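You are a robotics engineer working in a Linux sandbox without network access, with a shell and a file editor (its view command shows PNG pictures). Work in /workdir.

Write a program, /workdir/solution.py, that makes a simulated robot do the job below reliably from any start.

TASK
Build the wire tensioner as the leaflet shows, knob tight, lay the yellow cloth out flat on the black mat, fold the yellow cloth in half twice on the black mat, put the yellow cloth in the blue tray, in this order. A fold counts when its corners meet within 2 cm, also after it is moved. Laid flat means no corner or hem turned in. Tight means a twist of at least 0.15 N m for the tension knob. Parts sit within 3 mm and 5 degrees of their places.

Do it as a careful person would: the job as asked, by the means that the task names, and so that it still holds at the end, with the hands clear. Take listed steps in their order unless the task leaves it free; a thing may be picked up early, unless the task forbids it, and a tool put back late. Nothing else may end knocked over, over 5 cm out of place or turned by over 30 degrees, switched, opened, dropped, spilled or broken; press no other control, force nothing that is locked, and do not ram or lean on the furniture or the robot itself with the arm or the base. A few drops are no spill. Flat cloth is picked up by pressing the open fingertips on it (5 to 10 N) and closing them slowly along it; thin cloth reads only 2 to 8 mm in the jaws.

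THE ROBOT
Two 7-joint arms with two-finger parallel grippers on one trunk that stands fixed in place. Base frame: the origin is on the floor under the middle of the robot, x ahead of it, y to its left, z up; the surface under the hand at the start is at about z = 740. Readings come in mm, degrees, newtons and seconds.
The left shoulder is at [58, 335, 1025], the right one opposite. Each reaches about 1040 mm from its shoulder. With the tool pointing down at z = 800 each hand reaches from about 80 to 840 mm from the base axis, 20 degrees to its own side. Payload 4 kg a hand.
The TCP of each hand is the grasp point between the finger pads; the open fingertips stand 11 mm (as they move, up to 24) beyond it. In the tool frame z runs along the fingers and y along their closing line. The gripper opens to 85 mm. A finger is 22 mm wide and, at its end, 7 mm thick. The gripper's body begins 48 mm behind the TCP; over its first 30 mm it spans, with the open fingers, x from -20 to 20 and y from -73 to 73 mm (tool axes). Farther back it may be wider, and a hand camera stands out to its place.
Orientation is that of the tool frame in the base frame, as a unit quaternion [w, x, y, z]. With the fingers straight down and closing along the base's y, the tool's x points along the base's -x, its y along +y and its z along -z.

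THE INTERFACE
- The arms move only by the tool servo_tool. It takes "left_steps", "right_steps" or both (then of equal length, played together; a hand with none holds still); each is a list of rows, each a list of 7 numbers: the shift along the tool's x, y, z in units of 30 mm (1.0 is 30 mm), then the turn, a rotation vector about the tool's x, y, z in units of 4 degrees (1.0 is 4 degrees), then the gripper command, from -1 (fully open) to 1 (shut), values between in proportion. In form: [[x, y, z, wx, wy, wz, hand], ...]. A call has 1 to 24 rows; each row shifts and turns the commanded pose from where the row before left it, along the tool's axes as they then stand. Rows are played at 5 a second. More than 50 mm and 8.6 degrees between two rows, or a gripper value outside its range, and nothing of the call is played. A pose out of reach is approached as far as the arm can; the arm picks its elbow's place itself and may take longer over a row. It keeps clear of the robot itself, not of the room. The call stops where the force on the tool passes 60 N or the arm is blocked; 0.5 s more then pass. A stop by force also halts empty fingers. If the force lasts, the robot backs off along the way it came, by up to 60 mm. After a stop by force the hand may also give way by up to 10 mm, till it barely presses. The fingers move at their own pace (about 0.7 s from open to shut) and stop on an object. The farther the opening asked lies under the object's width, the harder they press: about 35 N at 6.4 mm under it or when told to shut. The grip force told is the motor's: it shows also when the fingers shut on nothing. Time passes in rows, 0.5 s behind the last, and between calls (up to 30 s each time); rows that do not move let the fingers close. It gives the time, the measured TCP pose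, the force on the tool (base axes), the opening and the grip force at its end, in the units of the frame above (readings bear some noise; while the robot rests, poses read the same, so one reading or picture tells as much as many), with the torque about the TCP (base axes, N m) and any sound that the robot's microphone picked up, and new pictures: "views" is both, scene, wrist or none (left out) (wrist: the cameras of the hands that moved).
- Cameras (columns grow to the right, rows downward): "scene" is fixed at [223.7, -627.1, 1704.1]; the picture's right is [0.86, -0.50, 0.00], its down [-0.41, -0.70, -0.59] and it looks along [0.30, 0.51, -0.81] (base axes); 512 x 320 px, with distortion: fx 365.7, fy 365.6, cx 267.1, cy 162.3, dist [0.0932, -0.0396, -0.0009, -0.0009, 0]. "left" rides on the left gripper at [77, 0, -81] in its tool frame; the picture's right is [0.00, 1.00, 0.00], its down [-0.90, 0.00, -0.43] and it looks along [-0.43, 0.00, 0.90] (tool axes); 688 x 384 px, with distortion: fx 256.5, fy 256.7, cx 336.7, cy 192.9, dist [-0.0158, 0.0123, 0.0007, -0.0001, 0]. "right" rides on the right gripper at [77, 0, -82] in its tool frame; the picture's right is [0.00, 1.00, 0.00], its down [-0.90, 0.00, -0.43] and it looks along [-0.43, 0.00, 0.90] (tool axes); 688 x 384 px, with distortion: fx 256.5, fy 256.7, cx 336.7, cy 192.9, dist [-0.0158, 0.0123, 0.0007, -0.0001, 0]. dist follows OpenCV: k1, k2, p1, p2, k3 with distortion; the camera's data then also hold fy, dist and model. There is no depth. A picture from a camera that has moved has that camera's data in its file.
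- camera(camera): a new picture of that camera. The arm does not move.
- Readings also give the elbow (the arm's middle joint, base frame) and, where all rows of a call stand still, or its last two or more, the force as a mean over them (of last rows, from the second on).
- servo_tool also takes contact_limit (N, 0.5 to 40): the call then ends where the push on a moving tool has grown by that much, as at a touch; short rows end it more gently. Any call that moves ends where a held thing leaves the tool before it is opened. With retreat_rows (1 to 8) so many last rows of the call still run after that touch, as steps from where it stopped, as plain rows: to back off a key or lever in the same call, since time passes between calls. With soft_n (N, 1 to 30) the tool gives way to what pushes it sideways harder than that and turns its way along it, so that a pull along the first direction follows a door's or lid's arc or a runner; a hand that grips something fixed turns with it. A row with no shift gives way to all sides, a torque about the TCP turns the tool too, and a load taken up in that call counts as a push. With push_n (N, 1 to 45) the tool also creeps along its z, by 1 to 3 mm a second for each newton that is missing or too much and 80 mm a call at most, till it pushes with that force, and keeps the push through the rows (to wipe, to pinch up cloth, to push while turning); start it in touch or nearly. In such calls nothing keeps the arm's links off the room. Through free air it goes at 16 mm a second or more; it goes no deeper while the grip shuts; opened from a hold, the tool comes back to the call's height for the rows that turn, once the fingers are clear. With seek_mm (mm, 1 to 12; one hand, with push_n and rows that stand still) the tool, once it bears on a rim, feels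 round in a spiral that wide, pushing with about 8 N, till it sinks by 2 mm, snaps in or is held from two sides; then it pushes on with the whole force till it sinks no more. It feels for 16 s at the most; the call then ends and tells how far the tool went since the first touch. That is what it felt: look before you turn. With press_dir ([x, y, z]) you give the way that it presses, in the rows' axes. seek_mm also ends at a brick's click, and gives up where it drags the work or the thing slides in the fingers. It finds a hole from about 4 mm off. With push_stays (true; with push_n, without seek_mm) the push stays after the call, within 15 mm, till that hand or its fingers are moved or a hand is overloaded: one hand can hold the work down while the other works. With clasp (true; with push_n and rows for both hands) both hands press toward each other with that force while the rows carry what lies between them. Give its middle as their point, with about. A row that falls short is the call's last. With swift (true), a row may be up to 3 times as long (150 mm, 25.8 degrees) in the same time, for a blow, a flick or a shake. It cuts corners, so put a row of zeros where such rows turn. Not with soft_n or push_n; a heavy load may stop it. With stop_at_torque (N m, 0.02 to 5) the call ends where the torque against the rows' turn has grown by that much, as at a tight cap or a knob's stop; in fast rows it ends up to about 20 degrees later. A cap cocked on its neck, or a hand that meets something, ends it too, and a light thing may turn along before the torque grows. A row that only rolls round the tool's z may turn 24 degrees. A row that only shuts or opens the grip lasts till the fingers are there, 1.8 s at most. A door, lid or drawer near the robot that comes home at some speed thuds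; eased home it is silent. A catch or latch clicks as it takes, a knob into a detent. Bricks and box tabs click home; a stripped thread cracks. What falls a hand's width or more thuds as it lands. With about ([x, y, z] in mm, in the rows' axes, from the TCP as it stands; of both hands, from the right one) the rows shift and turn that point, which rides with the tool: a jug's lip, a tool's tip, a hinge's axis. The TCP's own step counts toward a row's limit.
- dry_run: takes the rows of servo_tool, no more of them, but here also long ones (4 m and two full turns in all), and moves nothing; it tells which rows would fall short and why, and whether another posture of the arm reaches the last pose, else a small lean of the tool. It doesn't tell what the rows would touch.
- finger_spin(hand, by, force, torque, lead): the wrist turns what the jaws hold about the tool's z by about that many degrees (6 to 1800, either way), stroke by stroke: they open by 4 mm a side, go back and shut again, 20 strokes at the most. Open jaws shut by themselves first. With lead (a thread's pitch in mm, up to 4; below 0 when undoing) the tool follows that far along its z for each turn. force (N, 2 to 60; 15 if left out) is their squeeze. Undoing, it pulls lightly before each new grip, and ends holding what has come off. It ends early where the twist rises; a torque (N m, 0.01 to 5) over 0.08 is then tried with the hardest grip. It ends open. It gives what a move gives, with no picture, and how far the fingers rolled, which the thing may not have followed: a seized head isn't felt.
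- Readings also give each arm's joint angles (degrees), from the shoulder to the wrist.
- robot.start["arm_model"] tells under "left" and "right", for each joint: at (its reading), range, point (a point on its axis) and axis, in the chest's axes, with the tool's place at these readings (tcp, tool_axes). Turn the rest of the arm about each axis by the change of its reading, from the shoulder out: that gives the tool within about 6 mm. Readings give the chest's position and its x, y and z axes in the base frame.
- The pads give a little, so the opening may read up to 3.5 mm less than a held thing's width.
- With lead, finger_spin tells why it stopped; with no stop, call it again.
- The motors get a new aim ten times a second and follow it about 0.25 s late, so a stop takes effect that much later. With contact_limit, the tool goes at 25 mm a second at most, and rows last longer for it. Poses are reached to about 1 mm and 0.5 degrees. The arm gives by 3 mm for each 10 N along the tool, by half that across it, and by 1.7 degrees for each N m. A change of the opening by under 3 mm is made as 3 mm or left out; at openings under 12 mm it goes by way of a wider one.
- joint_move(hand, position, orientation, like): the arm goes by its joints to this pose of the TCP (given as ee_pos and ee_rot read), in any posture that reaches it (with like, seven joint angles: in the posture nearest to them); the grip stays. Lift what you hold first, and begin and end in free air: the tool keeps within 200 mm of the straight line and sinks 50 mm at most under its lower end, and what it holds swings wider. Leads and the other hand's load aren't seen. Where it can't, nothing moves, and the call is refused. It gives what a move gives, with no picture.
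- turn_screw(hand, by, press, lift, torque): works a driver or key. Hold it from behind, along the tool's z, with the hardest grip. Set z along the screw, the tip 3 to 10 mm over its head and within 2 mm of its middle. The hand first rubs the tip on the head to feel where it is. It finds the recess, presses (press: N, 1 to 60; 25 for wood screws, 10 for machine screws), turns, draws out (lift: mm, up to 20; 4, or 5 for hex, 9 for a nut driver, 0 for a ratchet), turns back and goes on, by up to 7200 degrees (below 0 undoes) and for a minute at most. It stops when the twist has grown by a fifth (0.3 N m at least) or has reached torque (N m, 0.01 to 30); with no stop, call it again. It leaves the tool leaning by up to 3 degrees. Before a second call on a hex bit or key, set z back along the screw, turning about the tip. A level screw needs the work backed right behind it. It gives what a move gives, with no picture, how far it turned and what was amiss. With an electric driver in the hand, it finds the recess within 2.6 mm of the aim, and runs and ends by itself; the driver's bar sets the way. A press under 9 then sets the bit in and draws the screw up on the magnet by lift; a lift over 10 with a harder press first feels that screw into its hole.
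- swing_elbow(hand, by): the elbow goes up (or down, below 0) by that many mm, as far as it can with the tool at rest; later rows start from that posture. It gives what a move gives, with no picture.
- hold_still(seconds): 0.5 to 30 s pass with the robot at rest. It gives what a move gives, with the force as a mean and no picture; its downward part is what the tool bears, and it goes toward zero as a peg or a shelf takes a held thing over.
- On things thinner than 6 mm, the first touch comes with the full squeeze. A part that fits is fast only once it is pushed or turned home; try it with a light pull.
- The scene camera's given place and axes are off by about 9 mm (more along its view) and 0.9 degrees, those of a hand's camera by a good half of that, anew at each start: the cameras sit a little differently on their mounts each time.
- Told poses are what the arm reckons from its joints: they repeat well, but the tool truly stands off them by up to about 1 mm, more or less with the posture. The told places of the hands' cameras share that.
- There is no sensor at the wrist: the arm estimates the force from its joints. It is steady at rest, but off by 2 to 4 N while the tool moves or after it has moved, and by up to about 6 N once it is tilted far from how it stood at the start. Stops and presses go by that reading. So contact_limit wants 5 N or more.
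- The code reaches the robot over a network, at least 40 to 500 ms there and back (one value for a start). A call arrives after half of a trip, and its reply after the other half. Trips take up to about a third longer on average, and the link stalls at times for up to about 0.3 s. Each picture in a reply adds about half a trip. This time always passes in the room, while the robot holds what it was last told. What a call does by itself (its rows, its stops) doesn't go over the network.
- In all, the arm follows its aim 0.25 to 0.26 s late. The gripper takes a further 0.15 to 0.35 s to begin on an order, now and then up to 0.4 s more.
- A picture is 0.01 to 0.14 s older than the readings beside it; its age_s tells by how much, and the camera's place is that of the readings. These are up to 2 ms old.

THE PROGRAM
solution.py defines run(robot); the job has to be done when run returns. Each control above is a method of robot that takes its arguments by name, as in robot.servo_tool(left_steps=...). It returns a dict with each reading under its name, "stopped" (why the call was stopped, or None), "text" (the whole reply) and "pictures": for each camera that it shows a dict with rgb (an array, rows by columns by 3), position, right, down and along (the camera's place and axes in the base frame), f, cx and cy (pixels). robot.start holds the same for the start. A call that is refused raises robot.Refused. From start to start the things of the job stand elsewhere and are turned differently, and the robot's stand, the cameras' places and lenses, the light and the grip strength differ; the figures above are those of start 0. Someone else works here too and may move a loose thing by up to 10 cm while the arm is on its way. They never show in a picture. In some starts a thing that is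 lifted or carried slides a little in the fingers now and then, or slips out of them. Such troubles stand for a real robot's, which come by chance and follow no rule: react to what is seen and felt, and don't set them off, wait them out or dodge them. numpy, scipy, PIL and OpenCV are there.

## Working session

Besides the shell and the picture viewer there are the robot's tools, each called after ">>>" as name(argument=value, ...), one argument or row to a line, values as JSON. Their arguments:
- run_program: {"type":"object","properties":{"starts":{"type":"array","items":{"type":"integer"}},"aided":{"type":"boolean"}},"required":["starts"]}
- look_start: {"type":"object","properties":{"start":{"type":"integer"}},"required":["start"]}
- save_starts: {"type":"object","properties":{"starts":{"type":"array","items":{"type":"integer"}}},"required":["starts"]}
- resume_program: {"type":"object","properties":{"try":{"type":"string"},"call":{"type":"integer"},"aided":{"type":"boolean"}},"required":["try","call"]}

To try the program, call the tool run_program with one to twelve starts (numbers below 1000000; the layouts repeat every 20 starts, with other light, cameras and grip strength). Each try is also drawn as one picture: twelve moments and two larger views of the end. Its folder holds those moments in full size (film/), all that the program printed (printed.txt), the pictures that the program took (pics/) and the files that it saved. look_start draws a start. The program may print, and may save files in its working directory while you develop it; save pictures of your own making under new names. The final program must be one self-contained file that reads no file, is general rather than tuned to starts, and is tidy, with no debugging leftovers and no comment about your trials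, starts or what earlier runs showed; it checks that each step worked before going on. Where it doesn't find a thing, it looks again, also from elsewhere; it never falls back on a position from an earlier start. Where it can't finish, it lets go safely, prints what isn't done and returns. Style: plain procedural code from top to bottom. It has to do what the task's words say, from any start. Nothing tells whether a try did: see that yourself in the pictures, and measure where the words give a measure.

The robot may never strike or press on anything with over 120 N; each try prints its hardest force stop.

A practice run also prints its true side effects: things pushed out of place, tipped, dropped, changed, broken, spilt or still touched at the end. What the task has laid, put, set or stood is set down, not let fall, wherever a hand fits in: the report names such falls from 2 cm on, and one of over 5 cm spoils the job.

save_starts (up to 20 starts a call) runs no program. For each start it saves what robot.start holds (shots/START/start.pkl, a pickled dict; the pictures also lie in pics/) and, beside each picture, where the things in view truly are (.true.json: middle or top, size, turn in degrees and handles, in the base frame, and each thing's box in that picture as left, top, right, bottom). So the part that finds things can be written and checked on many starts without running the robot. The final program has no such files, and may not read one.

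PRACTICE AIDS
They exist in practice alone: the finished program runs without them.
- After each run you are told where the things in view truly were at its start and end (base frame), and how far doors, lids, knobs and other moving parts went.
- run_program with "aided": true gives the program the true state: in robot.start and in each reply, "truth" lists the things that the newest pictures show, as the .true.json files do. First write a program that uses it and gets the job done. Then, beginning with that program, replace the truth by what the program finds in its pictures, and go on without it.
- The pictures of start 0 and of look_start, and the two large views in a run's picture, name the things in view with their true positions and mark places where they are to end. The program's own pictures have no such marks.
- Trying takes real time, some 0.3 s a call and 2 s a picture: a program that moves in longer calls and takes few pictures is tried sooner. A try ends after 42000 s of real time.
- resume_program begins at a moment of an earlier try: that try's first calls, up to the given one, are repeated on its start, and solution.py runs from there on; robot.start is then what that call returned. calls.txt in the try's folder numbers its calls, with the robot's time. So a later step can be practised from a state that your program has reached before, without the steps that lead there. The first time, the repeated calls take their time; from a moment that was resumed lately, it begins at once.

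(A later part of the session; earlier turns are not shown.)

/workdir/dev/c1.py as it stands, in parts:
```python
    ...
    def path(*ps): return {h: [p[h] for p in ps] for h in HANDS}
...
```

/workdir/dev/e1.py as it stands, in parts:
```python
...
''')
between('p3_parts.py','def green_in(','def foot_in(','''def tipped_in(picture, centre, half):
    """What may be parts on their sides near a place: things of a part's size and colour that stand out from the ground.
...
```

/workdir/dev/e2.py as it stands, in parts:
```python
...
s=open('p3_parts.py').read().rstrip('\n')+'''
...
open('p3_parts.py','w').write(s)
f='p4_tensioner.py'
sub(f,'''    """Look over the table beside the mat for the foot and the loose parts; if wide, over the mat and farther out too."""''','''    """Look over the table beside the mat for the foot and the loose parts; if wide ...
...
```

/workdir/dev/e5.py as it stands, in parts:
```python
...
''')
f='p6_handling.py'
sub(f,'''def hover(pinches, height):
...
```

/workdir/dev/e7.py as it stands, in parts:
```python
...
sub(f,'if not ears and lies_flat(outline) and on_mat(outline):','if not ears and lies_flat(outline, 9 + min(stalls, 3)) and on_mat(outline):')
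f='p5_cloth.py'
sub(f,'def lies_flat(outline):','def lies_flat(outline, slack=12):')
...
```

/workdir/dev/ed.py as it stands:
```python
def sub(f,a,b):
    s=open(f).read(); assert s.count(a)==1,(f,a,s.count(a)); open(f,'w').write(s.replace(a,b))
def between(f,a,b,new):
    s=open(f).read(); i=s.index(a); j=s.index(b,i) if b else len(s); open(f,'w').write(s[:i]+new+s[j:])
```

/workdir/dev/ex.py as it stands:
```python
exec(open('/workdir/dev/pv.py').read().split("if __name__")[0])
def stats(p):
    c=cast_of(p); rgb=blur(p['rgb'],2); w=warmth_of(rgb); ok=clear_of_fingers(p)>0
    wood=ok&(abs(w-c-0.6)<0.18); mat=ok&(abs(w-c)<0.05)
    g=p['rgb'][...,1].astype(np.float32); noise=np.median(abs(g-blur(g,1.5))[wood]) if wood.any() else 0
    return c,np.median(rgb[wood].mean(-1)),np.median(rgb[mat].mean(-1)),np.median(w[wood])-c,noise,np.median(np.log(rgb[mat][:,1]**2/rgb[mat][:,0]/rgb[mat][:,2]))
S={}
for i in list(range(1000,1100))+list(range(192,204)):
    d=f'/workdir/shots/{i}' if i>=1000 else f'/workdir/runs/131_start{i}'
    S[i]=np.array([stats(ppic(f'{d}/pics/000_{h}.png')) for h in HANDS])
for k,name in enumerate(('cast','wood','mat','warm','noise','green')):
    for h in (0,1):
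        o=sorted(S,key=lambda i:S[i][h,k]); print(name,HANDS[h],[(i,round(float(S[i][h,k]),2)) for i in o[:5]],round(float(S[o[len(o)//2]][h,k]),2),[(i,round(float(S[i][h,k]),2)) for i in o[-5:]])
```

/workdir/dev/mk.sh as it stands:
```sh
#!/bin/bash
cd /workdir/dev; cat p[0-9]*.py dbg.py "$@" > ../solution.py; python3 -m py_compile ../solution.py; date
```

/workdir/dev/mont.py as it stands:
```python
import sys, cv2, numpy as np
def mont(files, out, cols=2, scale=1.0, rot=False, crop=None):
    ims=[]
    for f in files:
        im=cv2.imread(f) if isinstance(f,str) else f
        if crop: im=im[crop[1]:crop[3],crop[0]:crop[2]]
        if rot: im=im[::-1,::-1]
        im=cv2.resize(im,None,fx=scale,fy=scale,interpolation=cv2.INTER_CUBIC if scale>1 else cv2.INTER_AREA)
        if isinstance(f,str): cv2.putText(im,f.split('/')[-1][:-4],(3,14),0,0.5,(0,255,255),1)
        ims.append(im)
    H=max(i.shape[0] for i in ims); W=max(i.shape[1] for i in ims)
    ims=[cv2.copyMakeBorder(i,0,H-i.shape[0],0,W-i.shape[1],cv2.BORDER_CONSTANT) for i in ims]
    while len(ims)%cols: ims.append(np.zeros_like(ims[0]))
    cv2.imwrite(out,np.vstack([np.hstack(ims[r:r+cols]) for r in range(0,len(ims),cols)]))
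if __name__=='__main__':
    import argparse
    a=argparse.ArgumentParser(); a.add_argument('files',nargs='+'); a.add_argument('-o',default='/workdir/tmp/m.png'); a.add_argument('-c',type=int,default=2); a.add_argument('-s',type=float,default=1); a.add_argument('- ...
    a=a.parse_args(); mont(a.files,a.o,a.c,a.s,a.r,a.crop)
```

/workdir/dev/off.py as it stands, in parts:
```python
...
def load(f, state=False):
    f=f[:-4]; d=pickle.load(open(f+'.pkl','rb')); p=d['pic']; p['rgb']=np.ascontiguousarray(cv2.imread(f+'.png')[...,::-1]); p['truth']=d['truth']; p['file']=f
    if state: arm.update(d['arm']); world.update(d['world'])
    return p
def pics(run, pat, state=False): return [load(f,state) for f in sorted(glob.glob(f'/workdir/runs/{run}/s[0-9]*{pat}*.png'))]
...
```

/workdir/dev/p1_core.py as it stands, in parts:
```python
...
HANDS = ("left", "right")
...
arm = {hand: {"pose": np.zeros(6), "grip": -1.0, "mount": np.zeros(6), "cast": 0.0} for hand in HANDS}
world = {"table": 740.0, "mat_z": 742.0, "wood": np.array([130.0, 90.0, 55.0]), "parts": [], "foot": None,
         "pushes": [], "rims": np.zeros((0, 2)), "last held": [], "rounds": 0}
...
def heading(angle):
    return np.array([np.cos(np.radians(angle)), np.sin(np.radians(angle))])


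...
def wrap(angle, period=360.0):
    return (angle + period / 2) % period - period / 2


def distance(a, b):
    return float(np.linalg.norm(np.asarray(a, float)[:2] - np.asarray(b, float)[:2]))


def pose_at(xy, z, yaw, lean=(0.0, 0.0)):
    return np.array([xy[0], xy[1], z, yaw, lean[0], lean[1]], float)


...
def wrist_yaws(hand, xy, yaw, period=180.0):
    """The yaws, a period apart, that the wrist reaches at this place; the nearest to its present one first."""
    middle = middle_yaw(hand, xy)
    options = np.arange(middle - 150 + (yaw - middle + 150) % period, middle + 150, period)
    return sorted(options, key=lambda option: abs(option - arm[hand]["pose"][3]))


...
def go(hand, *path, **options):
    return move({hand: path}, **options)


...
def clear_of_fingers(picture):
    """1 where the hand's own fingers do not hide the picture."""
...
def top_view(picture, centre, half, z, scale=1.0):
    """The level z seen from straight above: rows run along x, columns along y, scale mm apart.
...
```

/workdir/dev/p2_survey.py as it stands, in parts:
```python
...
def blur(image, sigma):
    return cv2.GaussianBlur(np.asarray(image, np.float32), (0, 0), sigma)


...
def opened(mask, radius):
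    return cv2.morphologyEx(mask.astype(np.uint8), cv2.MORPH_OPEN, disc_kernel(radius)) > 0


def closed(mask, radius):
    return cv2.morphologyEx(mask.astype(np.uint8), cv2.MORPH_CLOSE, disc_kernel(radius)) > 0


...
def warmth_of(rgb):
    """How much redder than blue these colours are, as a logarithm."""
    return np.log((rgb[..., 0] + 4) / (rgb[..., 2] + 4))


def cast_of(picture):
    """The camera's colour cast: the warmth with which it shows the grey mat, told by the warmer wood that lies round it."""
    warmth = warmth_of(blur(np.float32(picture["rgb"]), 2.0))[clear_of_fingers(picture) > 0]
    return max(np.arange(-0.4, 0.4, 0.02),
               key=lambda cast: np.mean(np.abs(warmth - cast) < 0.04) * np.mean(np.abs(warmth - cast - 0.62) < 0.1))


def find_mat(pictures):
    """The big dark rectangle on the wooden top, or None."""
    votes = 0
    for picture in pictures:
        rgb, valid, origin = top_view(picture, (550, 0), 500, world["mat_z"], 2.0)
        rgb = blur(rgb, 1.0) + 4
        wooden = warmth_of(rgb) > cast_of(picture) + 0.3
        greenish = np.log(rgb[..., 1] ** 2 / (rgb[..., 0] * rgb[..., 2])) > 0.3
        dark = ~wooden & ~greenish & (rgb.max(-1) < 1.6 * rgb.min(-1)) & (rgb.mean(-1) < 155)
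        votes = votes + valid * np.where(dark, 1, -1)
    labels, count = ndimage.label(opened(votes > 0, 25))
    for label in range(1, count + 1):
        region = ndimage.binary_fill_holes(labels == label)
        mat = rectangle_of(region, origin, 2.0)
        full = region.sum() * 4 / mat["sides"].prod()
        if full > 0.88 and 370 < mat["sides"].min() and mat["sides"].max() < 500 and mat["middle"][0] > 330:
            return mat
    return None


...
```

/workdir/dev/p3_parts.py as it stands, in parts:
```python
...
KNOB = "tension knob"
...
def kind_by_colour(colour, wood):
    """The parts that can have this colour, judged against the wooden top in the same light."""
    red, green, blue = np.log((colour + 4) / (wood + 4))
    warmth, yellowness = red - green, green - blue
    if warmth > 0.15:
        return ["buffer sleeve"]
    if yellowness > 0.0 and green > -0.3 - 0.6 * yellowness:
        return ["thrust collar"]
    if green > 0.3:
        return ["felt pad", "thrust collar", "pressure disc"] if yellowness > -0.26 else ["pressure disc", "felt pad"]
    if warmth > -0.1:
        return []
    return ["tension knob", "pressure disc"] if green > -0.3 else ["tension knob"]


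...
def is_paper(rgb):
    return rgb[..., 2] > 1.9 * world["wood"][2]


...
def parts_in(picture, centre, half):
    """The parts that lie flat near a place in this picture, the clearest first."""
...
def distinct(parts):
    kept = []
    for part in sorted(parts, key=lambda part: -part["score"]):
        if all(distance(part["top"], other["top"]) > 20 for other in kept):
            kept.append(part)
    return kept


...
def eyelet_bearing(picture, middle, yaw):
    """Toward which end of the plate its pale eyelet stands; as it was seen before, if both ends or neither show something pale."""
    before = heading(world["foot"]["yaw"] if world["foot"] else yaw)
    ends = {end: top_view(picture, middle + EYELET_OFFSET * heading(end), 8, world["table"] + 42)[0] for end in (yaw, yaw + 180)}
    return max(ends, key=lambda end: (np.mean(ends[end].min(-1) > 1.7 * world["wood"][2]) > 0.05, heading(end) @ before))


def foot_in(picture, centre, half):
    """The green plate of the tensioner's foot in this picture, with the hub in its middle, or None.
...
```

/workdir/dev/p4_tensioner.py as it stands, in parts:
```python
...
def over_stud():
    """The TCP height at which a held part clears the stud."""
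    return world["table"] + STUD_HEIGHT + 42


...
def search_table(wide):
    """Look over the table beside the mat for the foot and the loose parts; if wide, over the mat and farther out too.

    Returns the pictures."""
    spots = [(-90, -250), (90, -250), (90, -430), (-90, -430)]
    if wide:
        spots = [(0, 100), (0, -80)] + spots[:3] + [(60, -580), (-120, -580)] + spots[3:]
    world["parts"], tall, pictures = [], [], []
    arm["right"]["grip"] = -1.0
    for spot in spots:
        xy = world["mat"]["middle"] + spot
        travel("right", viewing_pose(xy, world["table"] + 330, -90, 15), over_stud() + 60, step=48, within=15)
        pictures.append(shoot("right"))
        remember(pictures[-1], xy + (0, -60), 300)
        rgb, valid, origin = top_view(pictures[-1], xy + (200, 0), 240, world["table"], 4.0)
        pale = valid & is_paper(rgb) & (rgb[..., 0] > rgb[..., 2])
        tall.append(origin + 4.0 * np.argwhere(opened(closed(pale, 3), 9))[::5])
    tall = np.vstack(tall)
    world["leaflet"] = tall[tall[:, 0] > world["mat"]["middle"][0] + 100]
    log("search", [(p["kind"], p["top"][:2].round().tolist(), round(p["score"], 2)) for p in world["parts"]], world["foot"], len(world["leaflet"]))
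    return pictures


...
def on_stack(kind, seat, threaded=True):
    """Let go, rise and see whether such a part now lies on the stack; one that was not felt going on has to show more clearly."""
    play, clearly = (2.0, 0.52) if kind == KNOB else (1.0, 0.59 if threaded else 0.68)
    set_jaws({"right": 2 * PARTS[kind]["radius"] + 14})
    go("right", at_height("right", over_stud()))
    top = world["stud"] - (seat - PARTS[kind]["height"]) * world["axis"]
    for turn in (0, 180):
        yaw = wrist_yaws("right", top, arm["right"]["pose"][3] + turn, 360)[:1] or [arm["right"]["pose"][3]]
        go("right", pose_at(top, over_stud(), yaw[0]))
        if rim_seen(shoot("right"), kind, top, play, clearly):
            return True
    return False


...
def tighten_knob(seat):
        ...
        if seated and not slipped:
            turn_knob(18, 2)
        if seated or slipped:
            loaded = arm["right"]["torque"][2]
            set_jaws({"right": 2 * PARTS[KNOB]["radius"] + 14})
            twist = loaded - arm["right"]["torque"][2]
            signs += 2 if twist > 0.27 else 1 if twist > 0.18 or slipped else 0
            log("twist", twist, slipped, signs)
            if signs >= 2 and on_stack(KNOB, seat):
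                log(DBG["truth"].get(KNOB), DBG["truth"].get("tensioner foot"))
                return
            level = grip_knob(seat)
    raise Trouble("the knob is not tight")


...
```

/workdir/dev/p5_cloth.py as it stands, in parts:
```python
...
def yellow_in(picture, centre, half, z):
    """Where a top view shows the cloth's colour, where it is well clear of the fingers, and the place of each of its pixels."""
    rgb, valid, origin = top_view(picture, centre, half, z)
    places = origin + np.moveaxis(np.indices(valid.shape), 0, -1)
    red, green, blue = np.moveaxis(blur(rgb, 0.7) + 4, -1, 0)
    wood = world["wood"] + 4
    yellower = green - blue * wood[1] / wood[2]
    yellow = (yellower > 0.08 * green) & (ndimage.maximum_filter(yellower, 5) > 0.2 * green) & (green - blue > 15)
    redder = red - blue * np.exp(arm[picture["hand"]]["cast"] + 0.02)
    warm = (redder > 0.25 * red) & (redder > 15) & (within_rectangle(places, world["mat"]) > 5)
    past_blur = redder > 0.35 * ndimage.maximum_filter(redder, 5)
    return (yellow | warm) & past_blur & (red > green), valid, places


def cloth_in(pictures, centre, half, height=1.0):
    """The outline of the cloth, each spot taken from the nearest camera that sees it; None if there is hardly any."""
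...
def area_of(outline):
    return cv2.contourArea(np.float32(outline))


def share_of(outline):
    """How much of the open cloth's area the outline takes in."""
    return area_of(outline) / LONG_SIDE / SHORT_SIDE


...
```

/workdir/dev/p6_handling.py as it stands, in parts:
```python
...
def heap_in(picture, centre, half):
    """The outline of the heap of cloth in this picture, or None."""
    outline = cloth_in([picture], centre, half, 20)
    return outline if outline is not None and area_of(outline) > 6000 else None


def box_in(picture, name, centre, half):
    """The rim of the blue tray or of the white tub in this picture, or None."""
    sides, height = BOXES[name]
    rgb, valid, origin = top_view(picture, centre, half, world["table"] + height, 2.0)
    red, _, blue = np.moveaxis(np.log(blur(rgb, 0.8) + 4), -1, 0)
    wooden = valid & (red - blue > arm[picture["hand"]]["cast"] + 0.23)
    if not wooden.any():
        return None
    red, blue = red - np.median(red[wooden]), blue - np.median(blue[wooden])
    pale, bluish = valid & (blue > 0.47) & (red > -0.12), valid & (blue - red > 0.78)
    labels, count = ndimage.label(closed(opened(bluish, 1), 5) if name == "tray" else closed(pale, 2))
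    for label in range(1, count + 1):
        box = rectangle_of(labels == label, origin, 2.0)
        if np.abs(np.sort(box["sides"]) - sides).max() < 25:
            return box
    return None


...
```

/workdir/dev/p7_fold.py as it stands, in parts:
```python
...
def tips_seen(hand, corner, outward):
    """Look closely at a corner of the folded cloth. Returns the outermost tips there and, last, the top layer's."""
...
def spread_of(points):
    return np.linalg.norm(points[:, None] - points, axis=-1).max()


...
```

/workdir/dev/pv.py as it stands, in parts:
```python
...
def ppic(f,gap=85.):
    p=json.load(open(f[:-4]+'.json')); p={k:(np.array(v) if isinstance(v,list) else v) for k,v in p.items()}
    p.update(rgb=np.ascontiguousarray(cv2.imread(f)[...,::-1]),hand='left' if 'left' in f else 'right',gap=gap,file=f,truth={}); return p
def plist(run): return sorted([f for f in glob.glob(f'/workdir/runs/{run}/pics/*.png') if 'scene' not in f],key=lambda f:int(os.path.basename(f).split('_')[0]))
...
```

```bash
cd /workdir/dev; cat > gn.py <<'E'
# gn.py: perception under other exposure and cast
exec(open('/workdir/dev/off.py').read())
def log(*a): pass
def L(f):
    p=load(f,True); world.setdefault('pushes',[])
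    if G is not None: p['rgb']=np.clip(p['rgb']*G[p['hand']],0,255).astype(np.uint8); world['wood']=np.clip(world['wood']*G['right'],0,255)
    for h in HANDS: arm[h]['cast']=C[h]
    return p
def F(run,pat): return sorted(glob.glob(f'/workdir/runs/{run}/s[0-9]*{pat}*.png'))
for run in sys.argv[1].split(','):
  base={}
  for target,tint in eval(sys.argv[2]):
    G=None; C=dict(left=0,right=0); g={}
    for h in HANDS:
        p=L(F(run,'l_look_for' if h=='left' else 'r_search')[0]); c=cast_of(L(F(run,h[0]+'_calib')[0])); rgb=blur(p['rgb'],2); w=(abs(warmth_of(rgb)-c-.6)<.18)&(clear_of_fingers(p)>0)
        g[h]=target/np.median(rgb[w].mean(-1))*np.exp((tint-c)*np.array([.5,0,-.5])) if target else np.ones(3)
    G=g; C={h:cast_of(L(F(run,h[0]+'_calib')[0])) for h in HANDS}; out=[]
    m=find_mat([L(f) for f in F(run,'look_for')]); out.append(m and m['sides'])
    parts=[];paper=0;feet=[]
    for f in F(run,'r_search')[:4]:
        p=L(f); world['foot']=None; xy=p['position'][:2]; parts+=parts_in(p,xy+(0,-60),300); ft=foot_in(p,xy+(0,-60),300); feet+=[round(wrap(ft['yaw']))] if ft else []
        rgb,valid,o=top_view(p,xy+(200,0),240,world['table'],4.0); paper+=opened(closed(valid&is_paper(rgb)&PAPER(rgb),3),9).sum() if 'PAPER' in globals() else opened(closed(valid&is_paper(rgb)&(rgb[...,0]>rgb[...,2]),3),9).sum()
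    out+= [''.join(sorted(q['kind'].split()[1][0] for q in distinct(parts))),feet,int(paper)]
    ins=''
    for f in F(run,'r_inspect')[:7]:
        p=L(f); q=sorted(parts_in(p,p['position'][:2],100),key=lambda q:distance(q['top'],p['position'])); ins+=q[0]['kind'].split()[1][0] if q and distance(q[0]['top'],p['position'])<30 else '-'
    out.append(ins)
    p=L(F(run,'find_heap')[0]); xy=p['position'][:2]; hp=heap_in(p,xy+(80,0),400); out+=[hp is not None and round(area_of(hp)/1000),box_in(p,'tray',xy,400) is not None,hp is not None and box_in(p,'tub',hp.mean(0),220) is not None]
    V=F(run,'look_at_mat'); out.append([o is not None and round(share_of(o),3) for o in (cloth_in([L(V[k]),L(V[k+1])],world['mat']['middle'],330) for k in (2,10))])
    V=F(run,'corner_views'); T=[]
    for k in (0,3,6,9):
        P=[L(f) for f in V[k:k+3]]
        if len(P)<3: break
        corner_views=lambda *a:P; ow=-heading(P[0]['pose'][3]); T.append(round(spread_of(tips_seen('left',P[0]['pose'][:2]+65*ow,ow))))
    print(run,target,tint,*out,T,flush=True)
E
time python3 gn.py 124_start146,124_start151,121_start127 '[(0,0),(180,0),(180,-.2),(150,.17),(55,-.2),(55,.17)]'
```

```text
124_start146 0 0 [428. 442.] cddkkpps [164, 164, 164, 164] 5946 dppdsck 21 True True [0.953, 0.941] [3, 2, 8, 5]
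124_start146 180 0 [426. 442.] cddkkpps [164, 164, 164, 164] 1095 dppdsck 21 True True [0.956, 0.943] [19, 3, 10, 4]
124_start146 180 -0.2 [426. 442.] cddkkpps [164, 164, 164, 164] 0 dppdsck 21 True True [0.145, 0.262] [20, 3, 9, 2]
124_start146 150 0.17 [426. 442.] cddkkpps [164, 164, 165, 164] 6891 dppdsck 21 True True [0.955, 0.942] [5, 3, 10, 5]
124_start146 55 -0.2 [430. 444.] cddkkpps [164, 164, 165, 165] 0 dppdsck 21 True True [0.948, 0.935] [4, 6, 7, 3]
124_start146 55 0.17 [430. 442.] cddkkpps [164, 164, 164, 165] 6952 dppdsck 21 True True [0.952, 0.94] [6, 3, 9, 4]
124_start151 0 0 [416. 440.] cddkpps [-179, -180] 9257 dppdsc- 20 True True [0.452, 0.388] [11, 18, 12, 10]
124_start151 180 0 None cddkpps [-178, -180] 1004 dppdsc- 13 True False [0.217, 0.133] [13, 24, 14, 15]
124_start151 180 -0.2 None cddkpps [-178, -180] 0 dppdsc- 13 True False [0.221, 0.132] [29, 20, 12, 11]
124_start151 150 0.17 None cddkpps [-179, -179] 8961 dppdsc- 19 True True [0.342, 0.254] [12, 6, 14, 9]
124_start151 55 -0.2 [416. 440.] cddkpps [-179, -179] 0 dppdsc- 20 True True [0.448, 0.371] [10, 26, 12, 7]
124_start151 55 0.17 [416. 440.] cddkpps [-179, -179] 9757 dppdsc- 20 True True [0.451, 0.387] [11, 4, 12, 10]
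121_start127 0 0 [416. 438.] ddkpps [-48, -48, -48, -48] 6161 dppd-ck 21 True True [0.923, 0.888] [4, 11, 2, 10]
121_start127 180 0 None dddkps [132] 0 dkkd-ck 20 True True [0.928, 0.894] [3, 9, 2, 10]
121_start127 180 -0.2 None dddkps [-48, 132, -48] 0 dk-d-ck 19 True True [0.924, 0.889] [12, 10, 8, 30]
121_start127 150 0.17 [416. 438.] ddkpps [132, -48, -48, -48] 2386 dpkd-ck 21 True True [0.927, 0.893] [6, 12, 2, 11]
121_start127 55 -0.2 [418. 438.] ddkpps [-48, -48, -48, -48] 0 dppd-ck 21 True True [0.922, 0.887] [4, 9, 3, 10]
121_start127 55 0.17 [416. 438.] ddkpps [132, -48, -48, -48] 6975 dppd-ck 21 True True [0.923, 0.888] [3, 10, 10, 11]
real	1m33.676s
user	1m29.261s
sys	0m6.097s
```

```bash
cd /workdir/dev; python3 - <<'E'
from ed import *
f='p2_survey.py'
sub(f,'''def find_mat(pictures):''','''def paler(tone, ground, factor):
    """Whether a tone is so many times as bright as the ground's, or nearly as bright as the camera can show."""
    return tone + 4 > min(factor * (ground + 4), 0.25 * ground + 194)


def find_mat(pictures):''')
sub(f,'''        dark = ~wooden & ~greenish & (rgb.max(-1) < 1.6 * rgb.min(-1)) & (rgb.mean(-1) < 155)
''','''        pale = paler(rgb.mean(-1), np.percentile(rgb.mean(-1)[valid], 70), 1.4)
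        dark = ~wooden & ~greenish & ~pale & (rgb.max(-1) < 1.6 * rgb.min(-1))
''')
f='p3_parts.py'
sub(f,'    if green > 0.3:\n','    if paler(colour[1], wood[1], 1.35):\n')
sub(f,'return rgb[..., 2] > 1.9 * world["wood"][2]','return paler(rgb[..., 2], world["wood"][2], 1.85)')
sub(f,'np.mean(ends[end].min(-1) > 1.7 * world["wood"][2]) > 0.05','paler(ends[end].min(-1), world["wood"][2], 1.66).mean() > 0.05')
f='p4_tensioner.py'
sub(f,'(rgb[..., 0] > rgb[..., 2])','(warmth_of(rgb) > min(arm["right"]["cast"], -0.02))')
sub(f,'(2.0, 0.52) if kind == KNOB','(3.0, 0.47) if kind == KNOB')
sub(f,'''    for turn in (0, 180):
        yaw = wrist_yaws("right", top, arm["right"]["pose"][3] + turn, 360)[:1] or [arm["right"]["pose"][3]]
        go("right", pose_at(top, over_stud(), yaw[0]))
''','''    for wanted in arm["right"]["pose"][3] + np.array([0, 180]):
        go("right", pose_at(top, over_stud(), min(wrist_yaws("right", top, wanted, 20), key=lambda yaw: abs(wrap(yaw - wanted)))))
''')
sub(f,'if signs >= 2 and on_stack(KNOB, seat):','if signs >= 2 and (on_stack(KNOB, seat) or signs >= 4):')
f='p5_cloth.py'
sub(f,'& past_blur & (red > green), valid','& past_blur & (red > np.minimum(green, 250)), valid')
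f='p6_handling.py'
sub(f,'''    red, blue = red - np.median(red[wooden]), blue - np.median(blue[wooden])
    pale, bluish = valid & (blue > 0.47) & (red > -0.12), valid & (blue - red > 0.78)
''','''    red, blue = red - np.median(red[wooden]), blue - np.median(blue[wooden])
    pale = valid & paler(blur(rgb[..., 2], 0.8), np.median(rgb[wooden, 2]), 1.6) & (red > -0.12)
    bluish = valid & (blue - red > 0.78)
''')
sub('gn.py',"def log(*a): pass","def log(*a): pass\ndef PAPER(rgb): return warmth_of(rgb) > min(arm['right']['cast'], -0.02)")
E
time python3 gn.py 124_start146,124_start151,121_start127 '[(0,0),(180,0),(180,-.2),(150,.17),(110,-.2),(55,.17)]'
```

```text
124_start146 0 0 [428. 442.] cddkkpps [164, 164, 164, 164] 6891 dppdsck 21 True True [0.953, 0.941] [3, 2, 8, 5]
124_start146 180 0 [428. 442.] cddkkpps [164, 164, 164, 164] 6944 dppdsck 21 True True [0.956, 0.943] [19, 3, 10, 4]
124_start146 180 -0.2 [428. 442.] cddkkpps [164, 164, 164, 164] 7400 dppdsck 21 True True [0.949, 0.936] [20, 3, 9, 2]
124_start146 150 0.17 [426. 442.] cddkkpps [164, 164, 165, 164] 6892 dppdsck 21 True True [0.955, 0.942] [5, 3, 10, 5]
124_start146 110 -0.2 [428. 442.] cddkkpps [164, 164, 164, 165] 6891 dppdsck 21 True True [0.949, 0.937] [7, 4, 8, 4]
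124_start146 55 0.17 [430. 442.] cddkkpps [164, 164, 164, 165] 6740 dppdsck 21 True True [0.952, 0.94] [6, 3, 9, 4]
124_start151 0 0 [416. 440.] cddkpps [-179, -180] 9755 dppdsc- 20 True True [0.452, 0.388] [11, 18, 12, 10]
124_start151 180 0 [420. 442.] cddkpps [-178, -180] 10072 dppdsc- 18 True True [0.45, 0.381] [13, 24, 14, 15]
124_start151 180 -0.2 [418. 440.] cddkpps [-178, -180] 11301 dppdsc- 18 True True [0.45, 0.382] [29, 20, 12, 11]
124_start151 150 0.17 [416. 440.] cddkpps [-179, -179] 9757 dppdsc- 20 True True [0.451, 0.382] [12, 6, 14, 9]
124_start151 110 -0.2 [416. 440.] cddkpps [-179, -179] 9757 dppdsc- 20 True True [0.449, 0.372] [9, 17, 12, 8]
124_start151 55 0.17 [416. 440.] cddkpps [-179, -179] 9315 dppdsc- 20 True True [0.451, 0.387] [11, 4, 12, 10]
121_start127 0 0 [416. 438.] ddkpps [-48, -48, -48, -48] 6977 dppd-ck 21 True True [0.923, 0.888] [4, 11, 2, 10]
121_start127 180 0 [426. 438.] dddkps [132] 8720 dppd-ck 21 True True [0.928, 0.894] [3, 9, 2, 10]
121_start127 180 -0.2 [418. 438.] dddkps [-48, -48, -48] 10570 dppd-ck 21 True True [0.924, 0.889] [12, 10, 8, 30]
121_start127 150 0.17 [418. 438.] ddkpps [132, -48, -48, -48] 7037 dppd-ck 21 True True [0.927, 0.893] [6, 12, 2, 11]
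121_start127 110 -0.2 [416. 438.] ddkpps [-48, -48, -48, -48] 7022 dppd-ck 21 True True [0.922, 0.888] [7, 11, 3, 12]
121_start127 55 0.17 [416. 438.] ddkpps [132, -48, -48, -48] 6929 dppd-ck 21 True True [0.923, 0.888] [3, 10, 10, 11]
real	1m29.904s
user	1m25.905s
sys	0m5.969s
```

```bash
cd /workdir/dev; cat > /tmp/a.py <<'E'
exec(open('/workdir/dev/pv.py').read().split("if __name__")[0])
seen=set(); n=0
for r in sorted(glob.glob('/workdir/runs/*_start*'))[::-1]:
    run=os.path.basename(r); s=run.split('start')[1]
    if s in seen: continue
    if run.startswith('131'): P=[ppic(f) for f in plist(run)[2:4]]
    else: P=pics(run,'look_for_mat')[:2]
    if len(P)<2: continue
    seen.add(s); m=find_mat(P); n+=1
    if not m or np.abs(m['sides']-(420,440)).max()>14 or s=='203': print(run,m)
print(n)
E
time python3 /tmp/a.py
```

```text
131_start203 {'middle': array([596.14,  42.18]), 'sides': array([420.43, 437.04]), 'yaw': 0.46580907702445984}
127_start148 {'middle': array([454.,  49.]), 'sides': array([402., 432.]), 'yaw': 0.0}
121_start133 {'middle': array([448.,  99.]), 'sides': array([406., 432.]), 'yaw': 0.0}
101_start88 {'middle': array([456.,  49.]), 'sides': array([402., 428.]), 'yaw': 0.0}
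048_start62 {'middle': array([544.,  49.]), 'sides': array([406., 432.]), 'yaw': 0.0}
015_start18 {'middle': array([487.,  97.]), 'sides': array([436., 452.]), 'yaw': 0.0}
175
real	0m29.604s
user	0m26.763s
sys	0m2.340s
```

```bash
cd /workdir/dev; cat > /tmp/a.py <<'E'
exec(open('/workdir/dev/pv.py').read().split("if __name__")[0])
for run in '127_start148 121_start133 101_start88 048_start62'.split():
    P=pics(run,'look_for_mat')[:2]; load(sorted(glob.glob(f'/workdir/runs/{run}/s*.png'))[16],True); print(world['mat'],find_mat(P))
E
python3 /tmp/a.py; python3 strip.py; echo 'CAP = 2000
_look = look_at_mat
def look_at_mat():
    if DBG["time"] > CAP: raise Trouble("time cap")
    return _look()' > c56.py; ./mk.sh cl.py c56.py;  cp p?_*.py old/ctx25/
```

```text
{'middle': array([445.,  50.]), 'sides': array([420., 442.]), 'yaw': 0.0} {'middle': array([445.,  50.]), 'sides': array([420., 442.]), 'yaw': 0.0}
{'middle': array([445.,  99.]), 'sides': array([420., 444.]), 'yaw': 0.0} {'middle': array([445.,  98.]), 'sides': array([420., 442.]), 'yaw': 0.0}
{'middle': array([445.,  49.]), 'sides': array([420., 440.]), 'yaw': 0.0} {'middle': array([445.,  49.]), 'sides': array([420., 440.]), 'yaw': 0.0}
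{'middle': array([543.,  51.]), 'sides': array([424., 444.]), 'yaw': 0.0} {'middle': array([544.,  51.]), 'sides': array([418., 436.]), 'yaw': 0.0}
undefined: []
unused: []
long lines: [] lines 2530
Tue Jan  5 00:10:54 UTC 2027
```

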